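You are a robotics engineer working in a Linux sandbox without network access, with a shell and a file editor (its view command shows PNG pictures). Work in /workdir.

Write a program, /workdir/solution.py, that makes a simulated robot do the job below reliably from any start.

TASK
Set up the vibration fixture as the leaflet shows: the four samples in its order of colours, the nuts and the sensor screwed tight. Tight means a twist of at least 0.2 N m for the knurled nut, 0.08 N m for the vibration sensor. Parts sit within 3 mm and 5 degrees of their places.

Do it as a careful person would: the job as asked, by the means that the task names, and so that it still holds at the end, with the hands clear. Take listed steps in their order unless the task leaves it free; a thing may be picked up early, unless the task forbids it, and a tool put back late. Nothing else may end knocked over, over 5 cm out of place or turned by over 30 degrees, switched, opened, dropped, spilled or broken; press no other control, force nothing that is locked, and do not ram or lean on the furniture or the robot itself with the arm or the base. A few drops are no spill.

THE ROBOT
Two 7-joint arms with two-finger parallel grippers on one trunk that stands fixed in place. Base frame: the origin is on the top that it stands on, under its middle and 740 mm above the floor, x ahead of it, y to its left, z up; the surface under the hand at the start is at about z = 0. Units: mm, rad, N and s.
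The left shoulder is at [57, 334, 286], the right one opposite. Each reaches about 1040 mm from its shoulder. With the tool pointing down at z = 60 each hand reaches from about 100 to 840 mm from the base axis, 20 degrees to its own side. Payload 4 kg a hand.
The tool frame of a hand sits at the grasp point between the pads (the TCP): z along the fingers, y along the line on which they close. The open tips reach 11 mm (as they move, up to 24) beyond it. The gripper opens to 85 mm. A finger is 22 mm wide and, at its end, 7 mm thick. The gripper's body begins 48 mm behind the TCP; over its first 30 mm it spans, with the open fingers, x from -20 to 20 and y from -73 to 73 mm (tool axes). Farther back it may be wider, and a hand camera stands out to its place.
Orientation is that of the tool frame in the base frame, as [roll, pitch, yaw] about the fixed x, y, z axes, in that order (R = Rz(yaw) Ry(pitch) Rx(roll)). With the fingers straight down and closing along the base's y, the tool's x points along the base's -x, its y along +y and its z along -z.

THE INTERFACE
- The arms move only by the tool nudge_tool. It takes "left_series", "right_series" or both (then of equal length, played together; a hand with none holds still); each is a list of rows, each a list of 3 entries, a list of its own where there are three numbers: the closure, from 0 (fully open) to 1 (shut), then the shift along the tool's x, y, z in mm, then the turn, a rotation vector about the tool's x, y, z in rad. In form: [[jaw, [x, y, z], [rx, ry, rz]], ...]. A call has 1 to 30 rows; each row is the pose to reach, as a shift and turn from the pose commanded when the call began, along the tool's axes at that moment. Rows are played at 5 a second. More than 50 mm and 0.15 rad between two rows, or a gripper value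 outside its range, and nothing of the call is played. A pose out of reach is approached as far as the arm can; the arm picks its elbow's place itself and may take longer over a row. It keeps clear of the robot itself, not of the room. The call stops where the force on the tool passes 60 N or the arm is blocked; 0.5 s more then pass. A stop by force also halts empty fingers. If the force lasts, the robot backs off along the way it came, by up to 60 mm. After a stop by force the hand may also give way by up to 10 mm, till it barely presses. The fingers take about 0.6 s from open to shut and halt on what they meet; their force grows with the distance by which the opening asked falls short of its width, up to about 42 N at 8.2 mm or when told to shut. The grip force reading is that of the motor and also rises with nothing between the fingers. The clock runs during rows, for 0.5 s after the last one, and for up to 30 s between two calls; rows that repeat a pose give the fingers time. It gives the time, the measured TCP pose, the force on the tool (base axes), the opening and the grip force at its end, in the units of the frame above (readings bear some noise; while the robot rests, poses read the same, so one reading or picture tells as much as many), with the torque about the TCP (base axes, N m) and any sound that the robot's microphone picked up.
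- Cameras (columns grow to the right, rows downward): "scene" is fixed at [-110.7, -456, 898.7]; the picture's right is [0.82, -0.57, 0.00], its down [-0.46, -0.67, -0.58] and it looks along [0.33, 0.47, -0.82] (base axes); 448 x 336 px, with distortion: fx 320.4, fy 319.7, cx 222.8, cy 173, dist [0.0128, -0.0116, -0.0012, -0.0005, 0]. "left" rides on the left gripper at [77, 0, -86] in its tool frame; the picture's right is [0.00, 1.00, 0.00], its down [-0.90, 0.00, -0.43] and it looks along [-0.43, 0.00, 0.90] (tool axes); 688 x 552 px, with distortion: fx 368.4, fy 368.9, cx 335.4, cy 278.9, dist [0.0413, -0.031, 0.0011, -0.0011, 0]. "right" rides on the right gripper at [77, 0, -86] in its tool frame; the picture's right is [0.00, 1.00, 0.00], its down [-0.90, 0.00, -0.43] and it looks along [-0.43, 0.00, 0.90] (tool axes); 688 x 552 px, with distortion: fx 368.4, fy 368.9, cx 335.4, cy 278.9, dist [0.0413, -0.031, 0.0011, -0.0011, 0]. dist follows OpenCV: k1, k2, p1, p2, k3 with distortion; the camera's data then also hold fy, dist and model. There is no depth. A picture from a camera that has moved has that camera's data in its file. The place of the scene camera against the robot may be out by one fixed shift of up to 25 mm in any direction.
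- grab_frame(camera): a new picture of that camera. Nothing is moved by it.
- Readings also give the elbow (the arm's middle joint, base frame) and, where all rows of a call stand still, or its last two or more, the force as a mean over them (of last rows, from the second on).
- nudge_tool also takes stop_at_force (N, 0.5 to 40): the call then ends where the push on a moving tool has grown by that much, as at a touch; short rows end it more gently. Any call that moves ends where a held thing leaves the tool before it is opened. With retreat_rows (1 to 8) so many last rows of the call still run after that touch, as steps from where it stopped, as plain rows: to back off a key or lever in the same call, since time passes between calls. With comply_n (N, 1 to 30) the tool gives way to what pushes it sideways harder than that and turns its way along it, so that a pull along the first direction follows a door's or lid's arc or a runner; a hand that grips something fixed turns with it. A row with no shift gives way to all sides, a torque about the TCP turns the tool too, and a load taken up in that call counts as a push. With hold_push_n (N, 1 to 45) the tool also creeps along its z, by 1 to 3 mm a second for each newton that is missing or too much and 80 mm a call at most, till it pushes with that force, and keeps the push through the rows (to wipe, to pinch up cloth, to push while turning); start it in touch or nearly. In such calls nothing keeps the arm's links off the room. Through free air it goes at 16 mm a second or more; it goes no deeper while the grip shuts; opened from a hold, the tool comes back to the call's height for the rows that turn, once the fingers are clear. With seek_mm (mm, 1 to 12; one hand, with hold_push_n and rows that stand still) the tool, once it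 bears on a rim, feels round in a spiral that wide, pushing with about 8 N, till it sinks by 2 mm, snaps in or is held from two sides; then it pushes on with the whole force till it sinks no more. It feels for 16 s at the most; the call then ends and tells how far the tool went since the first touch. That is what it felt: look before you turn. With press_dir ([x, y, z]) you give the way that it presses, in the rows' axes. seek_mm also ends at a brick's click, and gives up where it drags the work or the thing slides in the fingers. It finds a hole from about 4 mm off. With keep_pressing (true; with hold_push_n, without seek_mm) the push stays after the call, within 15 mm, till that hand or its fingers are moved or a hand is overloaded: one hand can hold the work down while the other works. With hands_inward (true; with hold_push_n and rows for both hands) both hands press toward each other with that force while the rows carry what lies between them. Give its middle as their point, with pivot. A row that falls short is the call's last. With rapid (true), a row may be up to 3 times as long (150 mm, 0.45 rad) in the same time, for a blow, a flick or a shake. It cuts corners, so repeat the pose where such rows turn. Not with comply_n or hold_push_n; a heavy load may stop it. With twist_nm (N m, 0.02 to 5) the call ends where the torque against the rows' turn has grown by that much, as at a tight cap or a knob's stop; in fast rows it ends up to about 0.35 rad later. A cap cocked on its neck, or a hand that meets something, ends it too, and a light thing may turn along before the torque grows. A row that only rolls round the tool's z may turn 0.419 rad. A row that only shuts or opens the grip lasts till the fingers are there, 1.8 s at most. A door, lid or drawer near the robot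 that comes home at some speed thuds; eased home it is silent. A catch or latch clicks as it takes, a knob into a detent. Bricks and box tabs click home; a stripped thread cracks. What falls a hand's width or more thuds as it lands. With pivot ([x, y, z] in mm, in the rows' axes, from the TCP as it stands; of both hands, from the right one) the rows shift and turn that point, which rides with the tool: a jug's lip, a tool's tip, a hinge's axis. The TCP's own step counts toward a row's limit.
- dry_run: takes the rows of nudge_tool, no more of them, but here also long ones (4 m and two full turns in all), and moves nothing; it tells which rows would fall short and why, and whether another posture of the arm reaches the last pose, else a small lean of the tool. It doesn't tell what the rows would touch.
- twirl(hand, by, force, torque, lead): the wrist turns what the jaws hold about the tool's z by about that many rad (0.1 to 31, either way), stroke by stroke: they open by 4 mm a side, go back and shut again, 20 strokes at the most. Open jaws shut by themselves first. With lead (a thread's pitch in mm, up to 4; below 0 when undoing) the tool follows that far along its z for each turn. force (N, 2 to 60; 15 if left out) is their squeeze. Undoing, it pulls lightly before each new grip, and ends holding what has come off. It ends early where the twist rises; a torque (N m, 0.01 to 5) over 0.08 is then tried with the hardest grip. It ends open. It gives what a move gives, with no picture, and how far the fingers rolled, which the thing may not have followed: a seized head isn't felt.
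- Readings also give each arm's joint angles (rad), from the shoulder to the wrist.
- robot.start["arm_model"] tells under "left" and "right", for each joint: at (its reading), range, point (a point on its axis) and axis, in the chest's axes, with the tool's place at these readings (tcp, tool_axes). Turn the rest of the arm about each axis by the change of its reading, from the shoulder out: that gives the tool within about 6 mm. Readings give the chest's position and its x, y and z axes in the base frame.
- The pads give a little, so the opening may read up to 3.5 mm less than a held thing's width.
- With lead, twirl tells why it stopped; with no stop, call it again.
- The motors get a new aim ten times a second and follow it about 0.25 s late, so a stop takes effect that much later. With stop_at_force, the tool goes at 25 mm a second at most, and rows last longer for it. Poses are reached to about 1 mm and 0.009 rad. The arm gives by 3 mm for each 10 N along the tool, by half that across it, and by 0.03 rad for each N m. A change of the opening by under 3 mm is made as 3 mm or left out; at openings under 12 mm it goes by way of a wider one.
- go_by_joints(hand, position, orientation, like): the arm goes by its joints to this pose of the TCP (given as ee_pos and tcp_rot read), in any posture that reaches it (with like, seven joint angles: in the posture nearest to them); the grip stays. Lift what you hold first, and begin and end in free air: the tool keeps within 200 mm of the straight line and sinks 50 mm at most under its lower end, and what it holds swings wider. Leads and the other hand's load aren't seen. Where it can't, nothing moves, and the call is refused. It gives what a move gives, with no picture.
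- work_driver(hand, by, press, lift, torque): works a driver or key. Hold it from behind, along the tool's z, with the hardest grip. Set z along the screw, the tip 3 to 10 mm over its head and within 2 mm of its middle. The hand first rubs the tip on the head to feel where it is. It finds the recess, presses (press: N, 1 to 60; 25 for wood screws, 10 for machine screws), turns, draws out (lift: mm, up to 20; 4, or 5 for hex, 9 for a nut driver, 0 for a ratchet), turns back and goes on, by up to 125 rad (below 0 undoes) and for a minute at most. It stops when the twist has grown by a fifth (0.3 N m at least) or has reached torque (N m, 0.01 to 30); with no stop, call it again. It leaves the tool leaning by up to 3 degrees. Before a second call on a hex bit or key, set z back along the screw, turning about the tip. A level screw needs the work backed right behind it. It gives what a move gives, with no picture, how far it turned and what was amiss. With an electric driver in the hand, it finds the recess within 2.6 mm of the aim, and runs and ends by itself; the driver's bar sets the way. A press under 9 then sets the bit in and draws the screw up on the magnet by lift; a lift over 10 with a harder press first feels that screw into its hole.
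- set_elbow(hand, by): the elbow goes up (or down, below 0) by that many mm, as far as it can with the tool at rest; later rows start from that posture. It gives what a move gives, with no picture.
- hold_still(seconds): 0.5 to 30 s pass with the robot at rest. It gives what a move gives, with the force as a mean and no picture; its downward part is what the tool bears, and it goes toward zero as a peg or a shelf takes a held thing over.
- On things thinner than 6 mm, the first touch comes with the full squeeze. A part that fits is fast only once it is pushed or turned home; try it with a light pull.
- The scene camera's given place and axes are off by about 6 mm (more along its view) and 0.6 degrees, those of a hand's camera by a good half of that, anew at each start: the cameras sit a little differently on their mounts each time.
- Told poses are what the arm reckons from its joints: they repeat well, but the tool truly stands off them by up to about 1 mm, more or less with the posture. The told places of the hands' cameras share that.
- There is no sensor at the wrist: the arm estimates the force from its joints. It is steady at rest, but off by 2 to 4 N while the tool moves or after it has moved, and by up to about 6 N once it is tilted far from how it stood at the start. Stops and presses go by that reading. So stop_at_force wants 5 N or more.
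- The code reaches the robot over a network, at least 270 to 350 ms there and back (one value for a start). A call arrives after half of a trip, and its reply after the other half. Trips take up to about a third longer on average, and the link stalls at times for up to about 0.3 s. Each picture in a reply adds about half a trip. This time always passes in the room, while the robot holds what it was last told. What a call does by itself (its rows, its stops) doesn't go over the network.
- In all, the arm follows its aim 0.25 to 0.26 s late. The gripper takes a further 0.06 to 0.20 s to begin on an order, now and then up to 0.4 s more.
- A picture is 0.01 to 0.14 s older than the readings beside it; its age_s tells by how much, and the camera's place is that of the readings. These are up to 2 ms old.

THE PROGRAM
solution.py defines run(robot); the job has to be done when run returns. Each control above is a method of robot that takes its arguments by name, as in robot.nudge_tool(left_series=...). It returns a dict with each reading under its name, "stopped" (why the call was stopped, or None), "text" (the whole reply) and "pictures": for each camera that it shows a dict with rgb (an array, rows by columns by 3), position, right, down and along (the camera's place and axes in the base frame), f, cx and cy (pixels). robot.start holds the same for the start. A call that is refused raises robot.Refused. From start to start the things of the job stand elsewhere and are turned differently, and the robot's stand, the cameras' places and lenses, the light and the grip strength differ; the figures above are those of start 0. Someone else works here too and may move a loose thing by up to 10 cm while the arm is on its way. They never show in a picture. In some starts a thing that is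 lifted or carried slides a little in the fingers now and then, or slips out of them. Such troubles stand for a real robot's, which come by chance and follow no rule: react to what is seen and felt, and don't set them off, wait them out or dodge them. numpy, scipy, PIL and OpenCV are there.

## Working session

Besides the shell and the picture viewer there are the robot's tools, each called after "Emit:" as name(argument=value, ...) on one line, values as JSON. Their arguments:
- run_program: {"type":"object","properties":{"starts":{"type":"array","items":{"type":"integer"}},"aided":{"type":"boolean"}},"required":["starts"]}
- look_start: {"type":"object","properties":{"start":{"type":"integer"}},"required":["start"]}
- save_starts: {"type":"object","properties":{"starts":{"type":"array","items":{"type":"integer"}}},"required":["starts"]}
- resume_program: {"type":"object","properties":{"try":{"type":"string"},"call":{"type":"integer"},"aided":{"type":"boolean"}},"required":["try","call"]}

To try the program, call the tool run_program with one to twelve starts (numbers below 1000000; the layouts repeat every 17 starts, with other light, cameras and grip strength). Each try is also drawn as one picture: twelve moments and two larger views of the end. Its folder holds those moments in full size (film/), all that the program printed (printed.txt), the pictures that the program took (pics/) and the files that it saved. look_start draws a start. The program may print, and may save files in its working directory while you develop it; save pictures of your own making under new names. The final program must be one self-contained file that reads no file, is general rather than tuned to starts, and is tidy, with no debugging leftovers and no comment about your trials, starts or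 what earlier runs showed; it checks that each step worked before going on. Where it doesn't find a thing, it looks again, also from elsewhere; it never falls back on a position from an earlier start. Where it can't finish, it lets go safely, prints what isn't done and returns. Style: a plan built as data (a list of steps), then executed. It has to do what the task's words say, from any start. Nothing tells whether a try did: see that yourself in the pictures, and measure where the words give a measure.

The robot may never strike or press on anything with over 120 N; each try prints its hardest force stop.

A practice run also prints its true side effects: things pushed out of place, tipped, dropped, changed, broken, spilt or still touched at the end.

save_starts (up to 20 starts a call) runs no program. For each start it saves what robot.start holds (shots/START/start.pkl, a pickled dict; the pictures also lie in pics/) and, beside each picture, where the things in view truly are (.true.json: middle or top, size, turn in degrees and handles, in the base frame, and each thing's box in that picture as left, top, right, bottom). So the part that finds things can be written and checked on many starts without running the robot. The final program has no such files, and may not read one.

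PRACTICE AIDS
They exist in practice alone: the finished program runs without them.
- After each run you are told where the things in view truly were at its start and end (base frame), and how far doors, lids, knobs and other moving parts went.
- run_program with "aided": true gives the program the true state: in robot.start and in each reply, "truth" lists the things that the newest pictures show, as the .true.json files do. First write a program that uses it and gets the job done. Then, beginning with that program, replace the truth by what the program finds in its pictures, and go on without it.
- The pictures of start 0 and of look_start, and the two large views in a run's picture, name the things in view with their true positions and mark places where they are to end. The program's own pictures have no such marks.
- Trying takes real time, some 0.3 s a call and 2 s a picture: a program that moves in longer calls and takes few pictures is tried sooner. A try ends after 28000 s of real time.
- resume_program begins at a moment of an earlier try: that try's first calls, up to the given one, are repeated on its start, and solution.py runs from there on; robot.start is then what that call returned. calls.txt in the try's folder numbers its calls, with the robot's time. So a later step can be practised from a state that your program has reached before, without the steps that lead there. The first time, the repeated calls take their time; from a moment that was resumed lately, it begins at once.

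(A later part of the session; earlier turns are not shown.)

View /workdir/dev/m1.png

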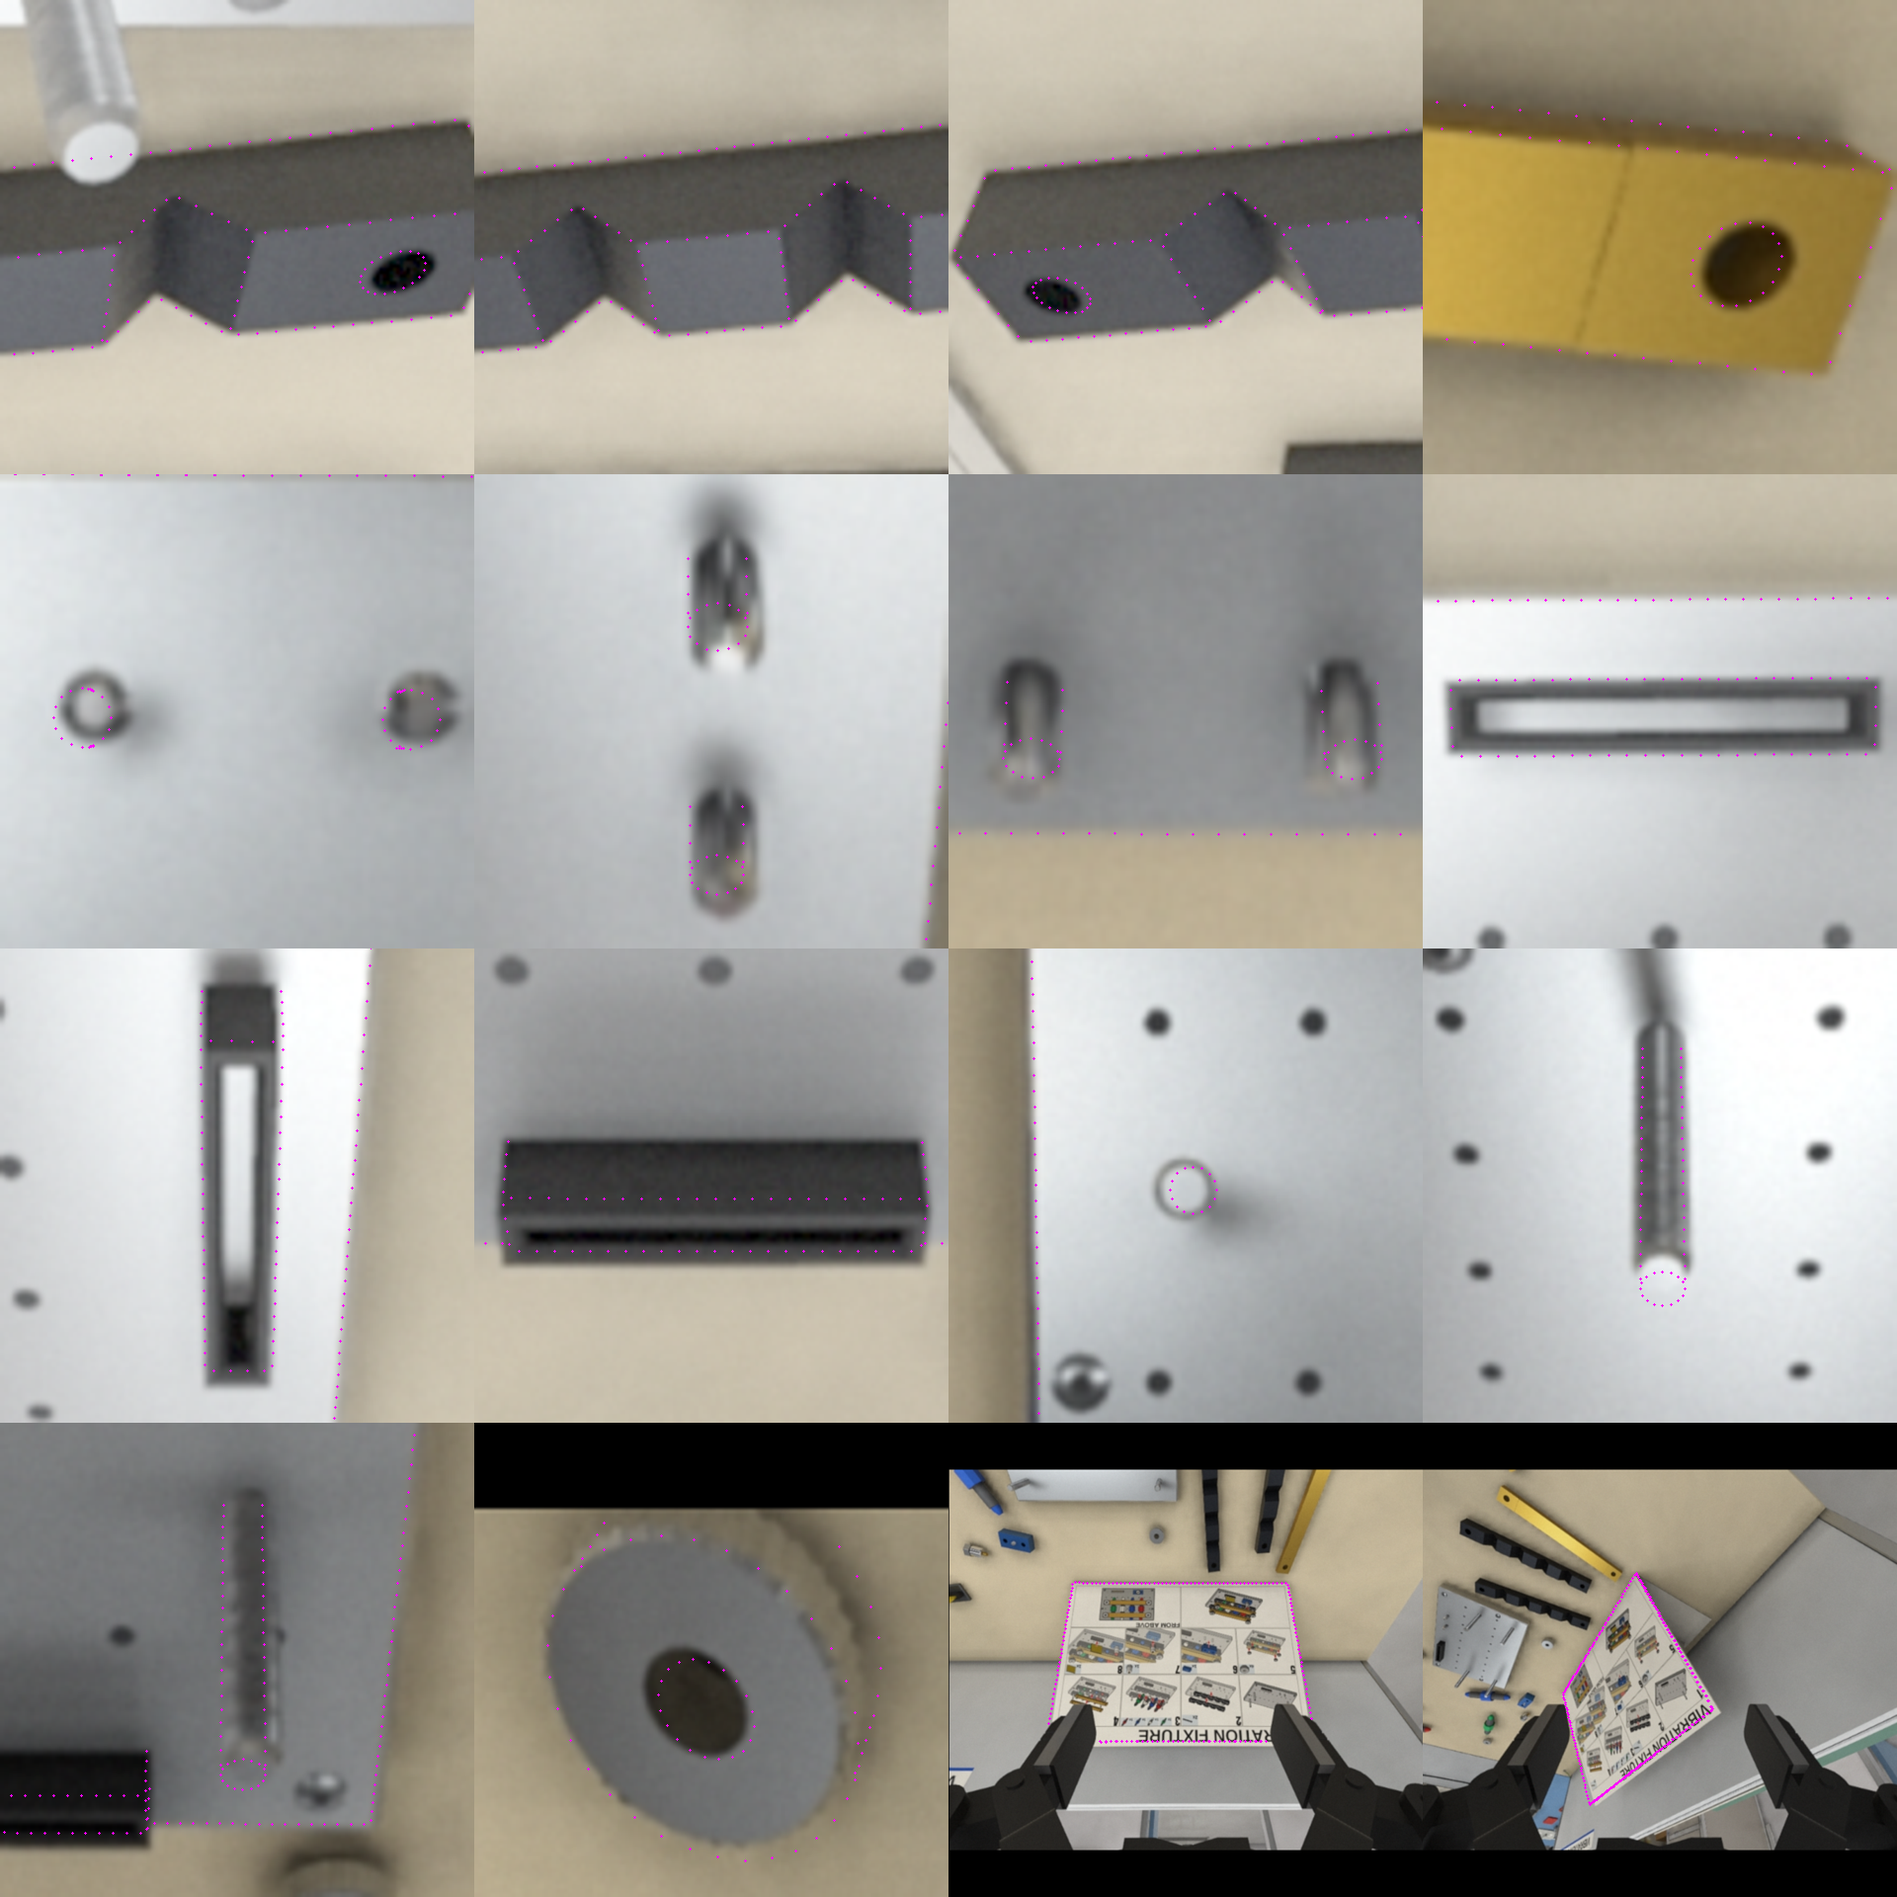

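View /workdir/dev/m2.png

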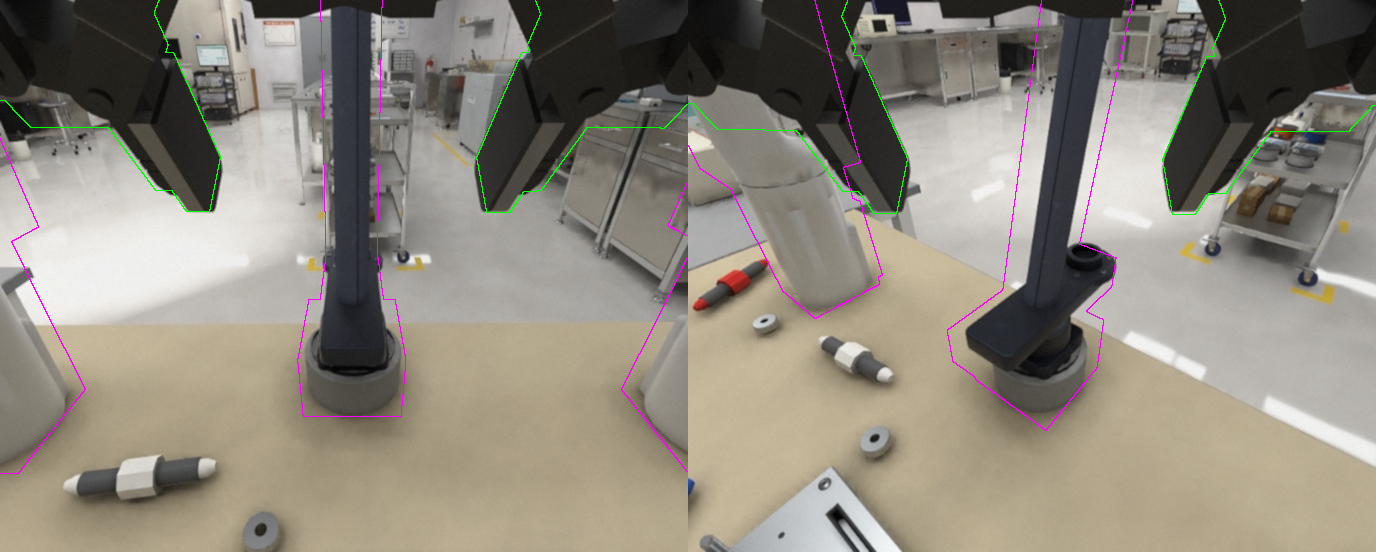

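```bash
cd /workdir; ls; ls dev dev/src runs; wc -l dev/src/*; cat dev/src/a_geometry.py dev/src/b_body.py
```

```text
dev
pics
runs
shots
solution.py
start0
dev:
base.py
cal0.pkl
cal0.py
g0.py
hooks.py
lefts.png
lib.py
m1.png
m2.png
m3.png
mont.py
scenes.png
src
t.py
tab.py

dev/src:
a_geometry.py
b_body.py
c_shapes.py
d_vision.py
e_arm.py

runs:
002_start10
003_start10
004_start10
005_start10
006_start10
  157 dev/src/a_geometry.py
  106 dev/src/b_body.py
  129 dev/src/c_shapes.py
  121 dev/src/d_vision.py
  190 dev/src/e_arm.py
  703 total
"""Sets up the vibration fixture as its leaflet shows.

The hand cameras are calibrated on the hole pattern of the base plate, the parts are found by
fitting their shapes to the pictures, and the job is a list of steps (see `plan`) that are
carried out and checked one by one. Units: mm, rad, N. Poses are 4 x 4 matrices.
"""
import itertools
from collections import namedtuple
from dataclasses import dataclass, field

import cv2
import numpy as np
from numpy.linalg import inv, norm
from scipy.optimize import least_squares
from scipy.spatial import ConvexHull
from scipy.spatial.transform import Rotation

PI = np.pi
RANDOM = np.random.default_rng(0)


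class Trouble(Exception):
    """Something did not work out; the step that met it may be tried again."""


# ---------------------------------------------------------------------------------------------
# Geometry
# ---------------------------------------------------------------------------------------------

def frame(position=(0, 0, 0), turn=(0, 0, 0)):
    """Pose, or stack of poses, from a position and a rotation vector."""
    position, turn = np.broadcast_arrays(np.asarray(position, float), np.asarray(turn, float))
    pose = np.tile(np.eye(4), position.shape[:-1] + (1, 1))
    pose[..., :3, :3] = Rotation.from_rotvec(np.array(turn)).as_matrix()
    pose[..., :3, 3] = position
    return pose


def shift(x=0, y=0, z=0):
    return frame((x, y, z))


def about(x=0, y=0, z=0):
    return frame(turn=(x, y, z))


def apply(pose, points):
    """Points (n, 3) carried by a pose or by each of a stack of poses."""
    return np.asarray(points) @ np.swapaxes(pose[..., :3, :3], -1, -2) + pose[..., None, :3, 3]


def origin(pose):
    return pose[..., :3, 3]


def turn_of(pose):
    return Rotation.from_matrix(pose[..., :3, :3]).as_rotvec()


def heading(pose):
    return np.arctan2(pose[1, 0], pose[0, 0])


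def wrap(angle):
    return (angle + PI) % (2 * PI) - PI


def gap(first, second):
    """Distance and angle between two poses."""
    between = inv(first) @ second
    return norm(origin(between)), norm(turn_of(between))


def moved_to(pose, position):
    return shift(*(position - origin(pose))) @ pose


def pointing_down(yaw=0, pitch=0, roll=0):
    """Tool orientation. At yaw 0 the camera is on the robot's side and looks ahead;
    a positive pitch swings the fingers away from the camera's side."""
    return about(z=yaw) @ about(y=-pitch) @ about(x=roll) @ about(y=PI)


def station(tool, near_yaw=0.0):
    """A tool pose as x, y, z, the turn about the vertical and two components of the lean from it."""
    axis = np.cross(tool[:3, 2], (0, 0, 1))
    lean = axis / max(norm(axis), 1e-9) * np.arccos(np.clip(-tool[2, 2], -1, 1))
    yaw = heading(frame(turn=-lean) @ tool @ about(y=PI))
    return np.r_[origin(tool), near_yaw + wrap(yaw - near_yaw), lean[:2]]


def through(stations, step=30.0, turn_step=0.12):
    """Evenly spaced tool poses from the first station (left out) through the others."""
    points = []
    for start, end in zip(stations, stations[1:]):
        way = end - start
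        count = int(np.ceil(max(norm(way[:3]) / step, (abs(way[3]) + norm(way[4:])) / turn_step, 1e-6)))
        points += [start + way * row / count for row in range(1, count + 1)]
    points = np.array(points)
    return (frame(points[:, :3], np.c_[points[:, 4:], np.zeros(len(points))])
            @ frame(turn=points[:, 3:4] * (0, 0, 1)) @ about(y=PI))


def glide(start, *goals, step=30.0):
    """Tool poses along straight lines from the start through the goals."""
    stations = [station(start)]
    for goal in goals:
        stations.append(station(goal, stations[-1][3]))
    return through(stations, step)


Box = namedtuple("Box", "pose half radius", defaults=(0.0,))
Box.__doc__ = "An obstacle: a box with these half sizes, grown all round by a radius."


def box(low, high, radius=0.0):
    low, high = np.array(low, float), np.array(high, float)
    return Box(frame((low + high) / 2), (high - low) / 2, radius)


def rod(start, end, radius):
    start, end = np.array(start, float), np.array(end, float)
    turn = Rotation.align_vectors([end - start], [(0, 0, 1)])[0].as_rotvec()
    return Box(frame((start + end) / 2, turn), np.array((0, 0, norm(end - start) / 2)), radius)


def placed(pose, boxes):
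    return [Box(pose @ one.pose, one.half, one.radius) for one in boxes]


def clearance(centres, radii, boxes, enough=60.0):
    """Least distance, up to `enough`, from each set of balls (..., n, 3) to the boxes."""
    least = np.full(centres.shape[:-2], enough)
    middle = centres.reshape(-1, 3).mean(0)
    extent = norm(centres.reshape(-1, 3) - middle, axis=1).max() + np.max(radii) + enough
    for one in boxes:
        if norm(origin(one.pose) - middle) > extent + norm(one.half) + one.radius:
            continue
        out = np.abs((centres - origin(one.pose)) @ one.pose[:3, :3]) - one.half
        distance = norm(np.maximum(out, 0), axis=-1) + np.minimum(out.max(-1), 0)
        least = np.minimum(least, (distance - radii).min(-1) - one.radius)
    return least


def hidden(eye, points, boxes, margin=0.0):
    """Which of the points have a box between them and the eye, or lie in one."""
    found = np.zeros(len(points), bool)
    for one in boxes:
        start = (eye - origin(one.pose)) @ one.pose[:3, :3]
        way = (points - eye) @ one.pose[:3, :3] + 1e-9
        half = one.half + one.radius + margin
        low, high = (-half - start) / way, (half - start) / way
        enter, leave = np.minimum(low, high).max(1), np.maximum(low, high).min(1)
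        found |= (enter < leave) & (enter < 1) & (leave > 0)
    return found


# ---------------------------------------------------------------------------------------------
# The robot's body
# ---------------------------------------------------------------------------------------------

SIDE = {"left": 1, "right": -1}
UPPER_ARM, FOREARM, WRIST_TO_TCP = 421.0, 314.0, 310.0
JOINT_LIMIT = np.array((3.054, 2.199, 3.054, 2.531, 3.054, 2.042, 3.054))
SWIVELS = np.radians(np.arange(-75, 76, 15))
FULL_OPENING = 85.0
CAMERA_AT = np.array((77.0, 0.0, -86.0))

MAST = [Box(shift(z=10), np.array((0, 0, 15.0)), 48), box((-85, -15, 90), (70, 15, 100), 14),
        rod((6, 0, 100), (-158, 0, 718), 22), rod((-150, 0, 790), (-90, 0, 810), 70)]


def shoulder(side):
    return np.array((60.0, 330.0 * SIDE[side], 286.0))


def column(side):
    """The fixed foot of an arm, and the shoulder that turns on it."""
    x, y, z = shoulder(side)
    return [rod((x, y, 0), (x, y, z), 47), box((x - 62, y - 30, 0), (x, y + 30, 120)),
            rod((x, y, z - 45), (x, y, z), 62)]


def tip_reach(opening):
    """How far the finger tips stand out beyond the TCP."""
    return np.sqrt(57.15 ** 2 - (opening / 2 - 4.9) ** 2) - 32.6


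def finger_boxes(opening):
    """The gripper as the hand camera sees it, in the tool frame."""
    tip, inner = tip_reach(opening), opening / 2
    one = [box((-11, inner, tip - 38), (11, inner + 7, tip - 2.5)),
           box((-8, inner + 5, tip - 40), (8, inner + 14, tip - 9)),
           box((-14, inner + 2, tip - 58), (14, inner + 26, tip - 38)),
           box((-20, inner - 2, -80), (20, inner + 24, tip - 50)),
           box((-14, inner + 16, -90), (14, 78, tip - 48))]
    return one + placed(about(z=PI), one) + [box((-38, -42, -140), (38, 42, -74))]


def hand_balls(opening):
    """Centres and radii of balls that fill the hand up to the wrist, in the tool frame."""
    tip, inner = tip_reach(opening), opening / 2
    half = [(x, inner + 3.5, tip - back, 3.5) for x in (-7.5, -2.5, 2.5, 7.5) for back in (3.5, 9, 17, 26, 35)]
    half += [(x, inner + 8, tip - back, 5) for x in (-3, 3) for back in (16, 24, 32)]
    half += [(0, inner + 13, tip - 47, 13), (0, inner + 17, tip - 62, 16), (0, 55, -72, 19), (0, 25, -68, 20),
             (55, 22, -155, 25)]
    balls = half + [(x, -y, z, radius) for x, y, z, radius in half]
    balls += [(82, 0, -98, 22), (58, 0, -115, 20), (0, 0, -WRIST_TO_TCP, 52)]
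    balls += [(0, 0, z, 40) for z in (-105, -140, -180, -220, -265)]
    balls = np.array(balls, float)
    return balls[:, :3], balls[:, 3]


def euler_zyz(turns, sign):
    """The angles of three joints (roll, bend, roll) for these rotations, with the bend's sign given."""
    return (np.arctan2(sign * turns[..., 1, 2], sign * turns[..., 0, 2]),
            sign * np.arccos(np.clip(turns[..., 2, 2], -1, 1)),
            np.arctan2(sign * turns[..., 2, 1], -sign * turns[..., 2, 0]))


def postures(side, tools):
    """Joint angles (n, swivels, 7) and elbows for n tool poses, with the elbow up; and the wrists."""
    wrist = origin(tools) - WRIST_TO_TCP * tools[:, :3, 2]
    reach = wrist - shoulder(side)
    length = norm(reach, axis=1, keepdims=True)
    along = reach / length
    length = np.clip(length, UPPER_ARM - FOREARM + 1, UPPER_ARM + FOREARM - 1)
    across = np.cross(along, (0, 0, 1.0))
    across /= norm(across, axis=1, keepdims=True) + 1e-9
    foot = (UPPER_ARM ** 2 - FOREARM ** 2 + length ** 2) / (2 * length)
    out = np.cos(SWIVELS)[:, None] * np.cross(across, along)[:, None] + np.sin(SWIVELS)[:, None] * across[:, None]
    upper = ((foot * along)[:, None] + np.sqrt(UPPER_ARM ** 2 - foot ** 2)[:, None] * out) / UPPER_ARM
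    lower = ((length * along)[:, None] - UPPER_ARM * upper) / FOREARM
    hinge = np.cross(upper, lower)
    hinge /= norm(hinge, axis=-1, keepdims=True)
    upper_axes = np.stack((np.cross(hinge, upper), hinge, upper), -1)
    lower_axes = np.stack((np.cross(hinge, lower), hinge, lower), -1)
    in_wrist = np.swapaxes(lower_axes, -1, -2) @ (tools[:, None, :3, :3] * (-1, -1, 1))
    ahead, aside = (upper[..., :2] * along[:, None, :2]).sum(-1), (upper * across[:, None]).sum(-1)
    first = euler_zyz(upper_axes, np.where(ahead > -0.5 * np.abs(aside), 1, -1))
    last = euler_zyz(in_wrist, np.where(in_wrist[..., 0, 2] > -0.6 * np.abs(in_wrist[..., 1, 2]), 1, -1))
    bend = np.arccos(np.clip((upper * lower).sum(-1), -1, 1))
    sign = SIDE[side]
    joints = np.stack((*first, bend, *last), -1) * (-sign, 1, sign, 1, sign, 1, sign)
    return joints, shoulder(side) + UPPER_ARM * upper, wrist


def best_postures(side, tools, obstacles):
    """For each tool pose the strain of its easiest posture (inf if it has none) and that posture."""
    joints, elbow, wrist = postures(side, tools)
    share = np.linspace(0, 1, 6)[:, None]
    upper = shoulder(side) + share[2:] * (elbow - shoulder(side))[..., None, :]
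    lower = elbow[..., None, :] + share[1:] * (wrist[:, None] - elbow)[..., None, :]
    room = clearance(np.concatenate((upper, lower), -2), 48.0, obstacles)
    spare = (JOINT_LIMIT - np.abs(joints)) / (1, 1, 1, 0.3, 1, 0.6, 1.5)
    strain = ((np.maximum(0.6 - spare, 0) ** 2).sum(-1) * 8 + 0.6 * SWIVELS ** 2 + (1 - room / 60) ** 2
              + 6 * np.maximum(0.4 - joints[..., 5], 0).clip(0, 0.4) + 6 * np.maximum(0.7 - joints[..., 3], 0))
    strain[(spare.min(-1) < 0.08) | (room < 0) | (joints[..., 3] < 0.3) | (elbow[..., 2] < 380)] = np.inf
    best = strain.argmin(1)
    rows = np.arange(len(tools))
    return strain[rows, best], joints[rows, best]
```

```bash
cd /workdir; cat dev/src/c_shapes.py dev/src/d_vision.py
```

```text
# ---------------------------------------------------------------------------------------------
# The shapes of the things
# ---------------------------------------------------------------------------------------------

class Solid:
    """A convex piece of a thing."""

    def __init__(self, points, look):
        self.points, self.look = np.array(points, float), look
        self.hull = ConvexHull(self.points)
        self.planes = np.unique(self.hull.equations.round(6), axis=0)

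    def depth(self, points):
        return -(points @ self.planes[:, :3].T + self.planes[:, 3]).max(1)

    def hides(self, eye, points):
        start = self.planes[:, :3] @ eye + self.planes[:, 3] + 0.1
        rate = (points - eye) @ self.planes[:, :3].T + 1e-12
        crossing = -start / rate
        enter = np.where(rate < 0, crossing, 0).max(1)
        return enter < np.where(rate > 0, crossing, 1).min(1).clip(max=1)

    def edges(self, spacing):
        """Rows of: a point on an edge, the edge's direction, and the normals of its two faces."""
        rows = []
        for face, (corners, neighbours) in enumerate(zip(self.hull.simplices, self.hull.neighbors)):
            for opposite, other in enumerate(neighbours):
                first, second = self.hull.equations[[face, other], :3]
                if other > face and first @ second < 0.9999:
                    start, end = self.points[np.delete(corners, opposite)]
                    count = max(1, round(norm(end - start) / spacing))
                    rows += [np.r_[start + (end - start) * (k + 0.5) / count, (end - start) / norm(end - start),
                                   first, second] for k in range(count)]
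        return np.array(rows)


def cuboid(low, high, look):
    return Solid(list(itertools.product(*zip(low, high))), look)


def turned(profile, look, sides=32, at=np.eye(4)):
    """A round or many-sided piece about z, from pairs of corner radius and height."""
    angles = (np.arange(sides) + 0.5) * 2 * PI / sides
    return Solid(apply(at, [(r * np.cos(a), r * np.sin(a), z) for r, z in profile for a in angles]), look)


class Shape:
    """A thing made of convex pieces. Holes are rims (x, y, z, radius, +1 on top or -1 below)."""

    def __init__(self, solids, holes=(), spacing=2.5):
        self.solids = solids
        self.boxes = [box(solid.points.min(0), solid.points.max(0)) for solid in solids]
        self.corners = np.vstack([solid.points for solid in solids])
        edges = []
        for solid in solids:
            rows = solid.edges(spacing)
            for other in solids:
                if other is not solid:
                    rows = rows[other.depth(rows[:, :3]) < -0.05]
            edges.append(rows)
        for x, y, z, radius, facing in holes:
            edges.append([(x + radius * np.cos(a), y + radius * np.sin(a), z, -np.sin(a), np.cos(a), 0,
                           0, 0, facing, 0, 0, 0) for a in np.arange(20) * PI / 10])
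        self.edges = np.vstack(edges)
        cells = (self.edges[:, :3] // 7).astype(int)
        self.skin = self.edges[np.unique(cells, axis=0, return_index=True)[1], :3]

    def outline(self, eye):
        """Points and directions of the edges that show from the eye, in the shape's own frame."""
        points, directions, first, second = np.hsplit(self.edges, 4)
        faces = [((eye - points) * normal).sum(1) > 0 for normal in (first, second)]
        shown = (faces[0] != faces[1]) | (faces[0] & ((first * second).sum(1) < 0.85))
        points, directions = points[shown], directions[shown]
        free = ~np.any([solid.hides(eye, points) for solid in self.solids], axis=0)
        return points[free], directions[free]


STUD_U, STUD_V, STUD_TOP = 32.0, 95.0, 56.0
VEES = (63.0, 21.0, -21.0, -63.0)
PLATE_TOP = 18.0
BLOCK_AT, SLOT_AT = (-85.0, 44.0), (-90.0, -50.0)
STUDS = [(u, v) for u in (STUD_U, -STUD_U) for v in (STUD_V, -STUD_V)]
PLATE_DOTS = np.array([(u, v, 0.0) for u in (0, -58) for v in range(-100, 101, 25)])
LENGTHWISE = about(y=PI / 2)


def plate_shape():
    """Its origin is on the top face between the studs; x points to the back, y to the left."""
    (block_u, block_v), (slot_u, slot_v) = BLOCK_AT, SLOT_AT
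    return Shape([cuboid((-106, -120, -PLATE_TOP), (56, 120, 0), "metal"),
                  cuboid((slot_u - 5, slot_v - 28.3, 0), (slot_u + 5, slot_v + 28.3, 12), "black")]
                 + [turned(((3, 0), (3, STUD_TOP)), "metal", 16, shift(u, v)) for u, v in STUDS]
                 + [turned(((2.5, 0), (2.5, 10)), "metal", 16, shift(block_u, block_v + v)) for v in (-14, 14)])


def saddle_shape():
    marks = (108, *VEES, -108)
    solids = [cuboid((-108, -11, -10), (108, 11, 0), "black")]
    for high, low in zip(marks, marks[1:]):
        top = (low + 10 * (low > -108), high - 10 * (high < 108))
        solids.append(Solid([(x, y, z) for y in (-11, 11) for z, span in ((0, (low, high)), (10, top)) for x in span],
                            "black"))
    return Shape(solids, [(x, 0, 10 * up, 4.5, up) for x in (-STUD_V, STUD_V) for up in (1, -1)], 3.0)


def sample_shape(colour):
    return Shape([turned(((14.6, -14), (14.6, 14)), colour, 8, LENGTHWISE)]
                 + [turned(((9, 14 * end), (9, 45 * end)), "grey", at=LENGTHWISE) for end in (1, -1)]
                 + [turned(((7.5, 45 * end), (4, 57 * end)), colour, at=LENGTHWISE) for end in (1, -1)])


def leaflet_shape():
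    """Its origin is the middle of the lower edge; x points away from the reader."""
    return Shape([Solid([(x, y, z) for y in (-210, 210) for x, z in ((0, 0), (2, 0), (134, 265), (136, 264))], "white")],
                 spacing=8.0)


PLATE, SADDLE, LEAFLET = plate_shape(), saddle_shape(), leaflet_shape()
BAR = Shape([cuboid((-108, -11, -6), (108, 11, 6), "gold")],
            [(x, 0, 6 * up, 4.5, up) for x in (-STUD_V, STUD_V) for up in (1, -1)], 3.0)
NUT = Shape([turned(((13, -7.5), (13, 7.5)), "metal")], [(0, 0, 7.5 * up, 4.0, up) for up in (1, -1)])
BLOCK = Shape([cuboid((-23, -12, -10), (23, 12, 10), "blue"), turned(((2.5, 10), (2.5, 17)), "metal", 16)],
              [(x, 0, 10 * up, 3.5, up) for x in (-14, 14) for up in (1, -1)], 2.0)
SENSOR = Shape([turned(((11, -13), (11, -4)), "metal", 6), turned(((9, -4), (9, 13)), "metal"),
                turned(((3, 13), (3, 20)), "gold", 16)], [(0, 0, -13, 3.0, -1)], 1.5)
TAG = Shape([cuboid((-25, -1.5, -22.5), (25, 1.5, 22.5), "yellow")], spacing=2.0)
HOLDER = Shape([cuboid((-34, -18, 0), (34, 18, 8), "black"), cuboid((-28.3, -5, 8), (28.3, 5, 23), "black")])


# ---------------------------------------------------------------------------------------------
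# Pictures
# ---------------------------------------------------------------------------------------------

class View:
    """A picture from a hand camera, with the place of the camera and of what blocks its sight."""

    def __init__(self, picture, arm, tool, opening, screens):
        self.rgb, self.arm, self.tool = picture["rgb"], arm, tool
        self.told = np.eye(4)
        self.told[:3] = np.c_[picture["right"], picture["down"], picture["along"], picture["position"]]
        self.focal = np.array((picture["f"], picture.get("fy", picture["f"])))
        self.centre = np.array((picture["cx"], picture["cy"]))
        self.distortion = np.array(picture.get("dist", np.zeros(5)), float)
        self.screens = placed(tool, finger_boxes(opening)) + screens
        self.tones = cv2.GaussianBlur(np.log(self.rgb.astype(np.float32) + 25), (0, 0), 0.7)

    @property
    def camera(self):
        return self.told @ self.arm.mount

    @property
    def eye(self):
        return origin(self.camera)

    def project(self, points, camera=None):
        camera = self.camera if camera is None else camera
        local = (points - origin(camera)) @ camera[:3, :3]
        depth = np.maximum(local[..., 2], 1e-3)
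        x, y = np.clip(local[..., 0] / depth, -1.3, 1.3), np.clip(local[..., 1] / depth, -1.3, 1.3)
        k1, k2, p1, p2, k3 = self.distortion
        r2 = x * x + y * y
        scale = 1 + r2 * (k1 + r2 * (k2 + r2 * k3))
        bent = (x * scale + 2 * p1 * x * y + p2 * (r2 + 2 * x * x), y * scale + p1 * (r2 + 2 * y * y) + 2 * p2 * x * y)
        return np.stack(bent, -1) * self.focal + self.centre

    def on_level(self, pixels, height):
        """Where the rays through these pixels meet a level plane."""
        matrix = np.r_[np.c_[np.diag(self.focal), self.centre], [(0, 0, 1)]]
        flat = cv2.undistortPoints(np.asarray(pixels, np.float32).reshape(-1, 1, 2), matrix, self.distortion)[:, 0]
        rays = np.c_[flat, np.ones(len(flat))] @ self.camera[:3, :3].T
        return self.eye + rays * ((height - self.eye[2]) / np.minimum(rays[:, 2:], -0.02))

    def shows(self, points, screens=(), border=3):
        pixels = self.project(points)
        inside = (pixels > border).all(1) & (pixels < np.array(self.rgb.shape[1::-1]) - 1 - border).all(1)
        inside[inside] = ~hidden(self.eye, points[inside], self.screens + list(screens), 0.3)
        return inside


def read_at(image, pixels):
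    """The image's values at an array (rows, columns, 2) of pixel positions."""
    return cv2.remap(image, pixels.astype(np.float32), None, cv2.INTER_LINEAR, borderMode=cv2.BORDER_REPLICATE)


def edge_profiles(view, shape, pose, axes, reach, screens):
    """For each edge point in view: the contrast along its normal, in half pixels, and the
    pixels by which a shift or turn of the thing about the axes moves it along that normal."""
    points, directions = shape.outline(apply(inv(pose), [view.eye])[0])
    points, directions = apply(pose, points), directions @ pose[:3, :3].T
    shown = view.shows(points, screens)
    points, directions = points[shown], directions[shown]
    if not len(points):
        return np.zeros((0, 4 * reach + 1)), np.zeros((0, 6))
    pixels = view.project(points)
    tangent = view.project(points + 0.1 * directions) - pixels
    tangent /= norm(tangent, axis=1, keepdims=True) + 1e-9
    normal = tangent[:, ::-1] * (1, -1)
    steps = np.arange(-2 * reach - 1, 2 * reach + 2)[:, None] / 2
    line = pixels[:, None] + steps * normal[:, None]
    tones = sum(read_at(view.tones, line + side * tangent[:, None]) for side in (-1.2, 0, 1.2)) / 3
    change = tones[:, 2:] - tones[:, :-2]
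    contrast = np.sqrt(change.mean(-1) ** 2 + 4 * change.var(-1))
    motions = [np.broadcast_to(axis, points.shape) for axis in axes.T]
    motions += [np.cross(axis, points - origin(pose)) for axis in axes.T]
    rates = [((view.project(points + 0.002 * motion) - pixels) * normal).sum(1) / 0.002 for motion in motions]
    return contrast, np.array(rates).T


def fit_edges(views, shape, pose, spread, axes=np.eye(3), screens=()):
    """Lays the shape's edges onto those in the pictures. The spread says how far the pose may be
    off, along and about the axes. Gives the pose and the share of edge points that found an edge."""
    spread, total, support = np.array(spread, float), np.zeros(6), 0.0
    for reach in (14, 4, 3):
        found = [edge_profiles(view, shape, pose, axes, reach, screens) for view in views]
        contrast, rates = (np.vstack(part) for part in zip(*found))
        if len(rates) < 15:
            return pose, 0.0
        rates, strength = rates * spread, contrast / (contrast + 0.06)
        offsets = np.arange(-2 * reach, 2 * reach + 1) / 2
        step = best_guess(strength, rates, reach) if reach > 5 else np.zeros(6)
        left, middle, right = contrast[:, :-2], contrast[:, 1:-1], contrast[:, 2:]
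        peaks = np.where((middle >= left) & (middle > right), strength[:, 1:-1], 0)
        places = offsets[1:-1] + 0.25 * (left - right) / np.minimum(left - 2 * middle + right, -1e-9)
        rows = np.arange(len(rates))
        for width in (1.5, 1.0, 0.7, 0.7):
            liking = peaks ** 2 * np.exp(-0.5 * ((places - (rates @ step)[:, None]) / width) ** 2)
            best = liking.argmax(1)
            weighted = rates.T * liking[rows, best]
            step = np.linalg.solve(weighted @ rates + np.eye(6), weighted @ places[rows, best].clip(-reach, reach) - total)
        support = np.mean(liking[rows, best] > 0.07)
        total += step
        move = step * spread
        pose = moved_to(frame(turn=axes @ move[3:]) @ pose, origin(pose) + axes @ move[:3])
    return pose, support


def best_guess(strength, rates, reach):
    """The step, in units of the spread, that puts the most contrast under the edge points."""
    smooth = cv2.GaussianBlur(strength.astype(np.float32), (7, 1), 1.5) ** 2
    smooth = np.pad(smooth, ((0, 0), (1, 1)), constant_values=np.median(smooth))
    picked = RANDOM.permutation(len(rates))[:250]
    guesses = RANDOM.normal(0, 1, (2500, 6)) * RANDOM.choice((0.3, 1), (2500, 1))
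    for scatter in (0.3, 0.15, 0.07, 0):
        columns = np.clip(np.rint(2 * (guesses @ rates[picked].T + reach)).astype(int) + 1, 0, smooth.shape[1] - 1)
        score = smooth[picked, columns].mean(1) * (1 - 0.004 * (guesses ** 2).sum(1))
        leaders = guesses[np.argsort(-score)[:30]]
        guesses = np.vstack((leaders, np.repeat(leaders, 30, 0) + RANDOM.normal(0, scatter, (900, 6))))
    return leaders[0]
```

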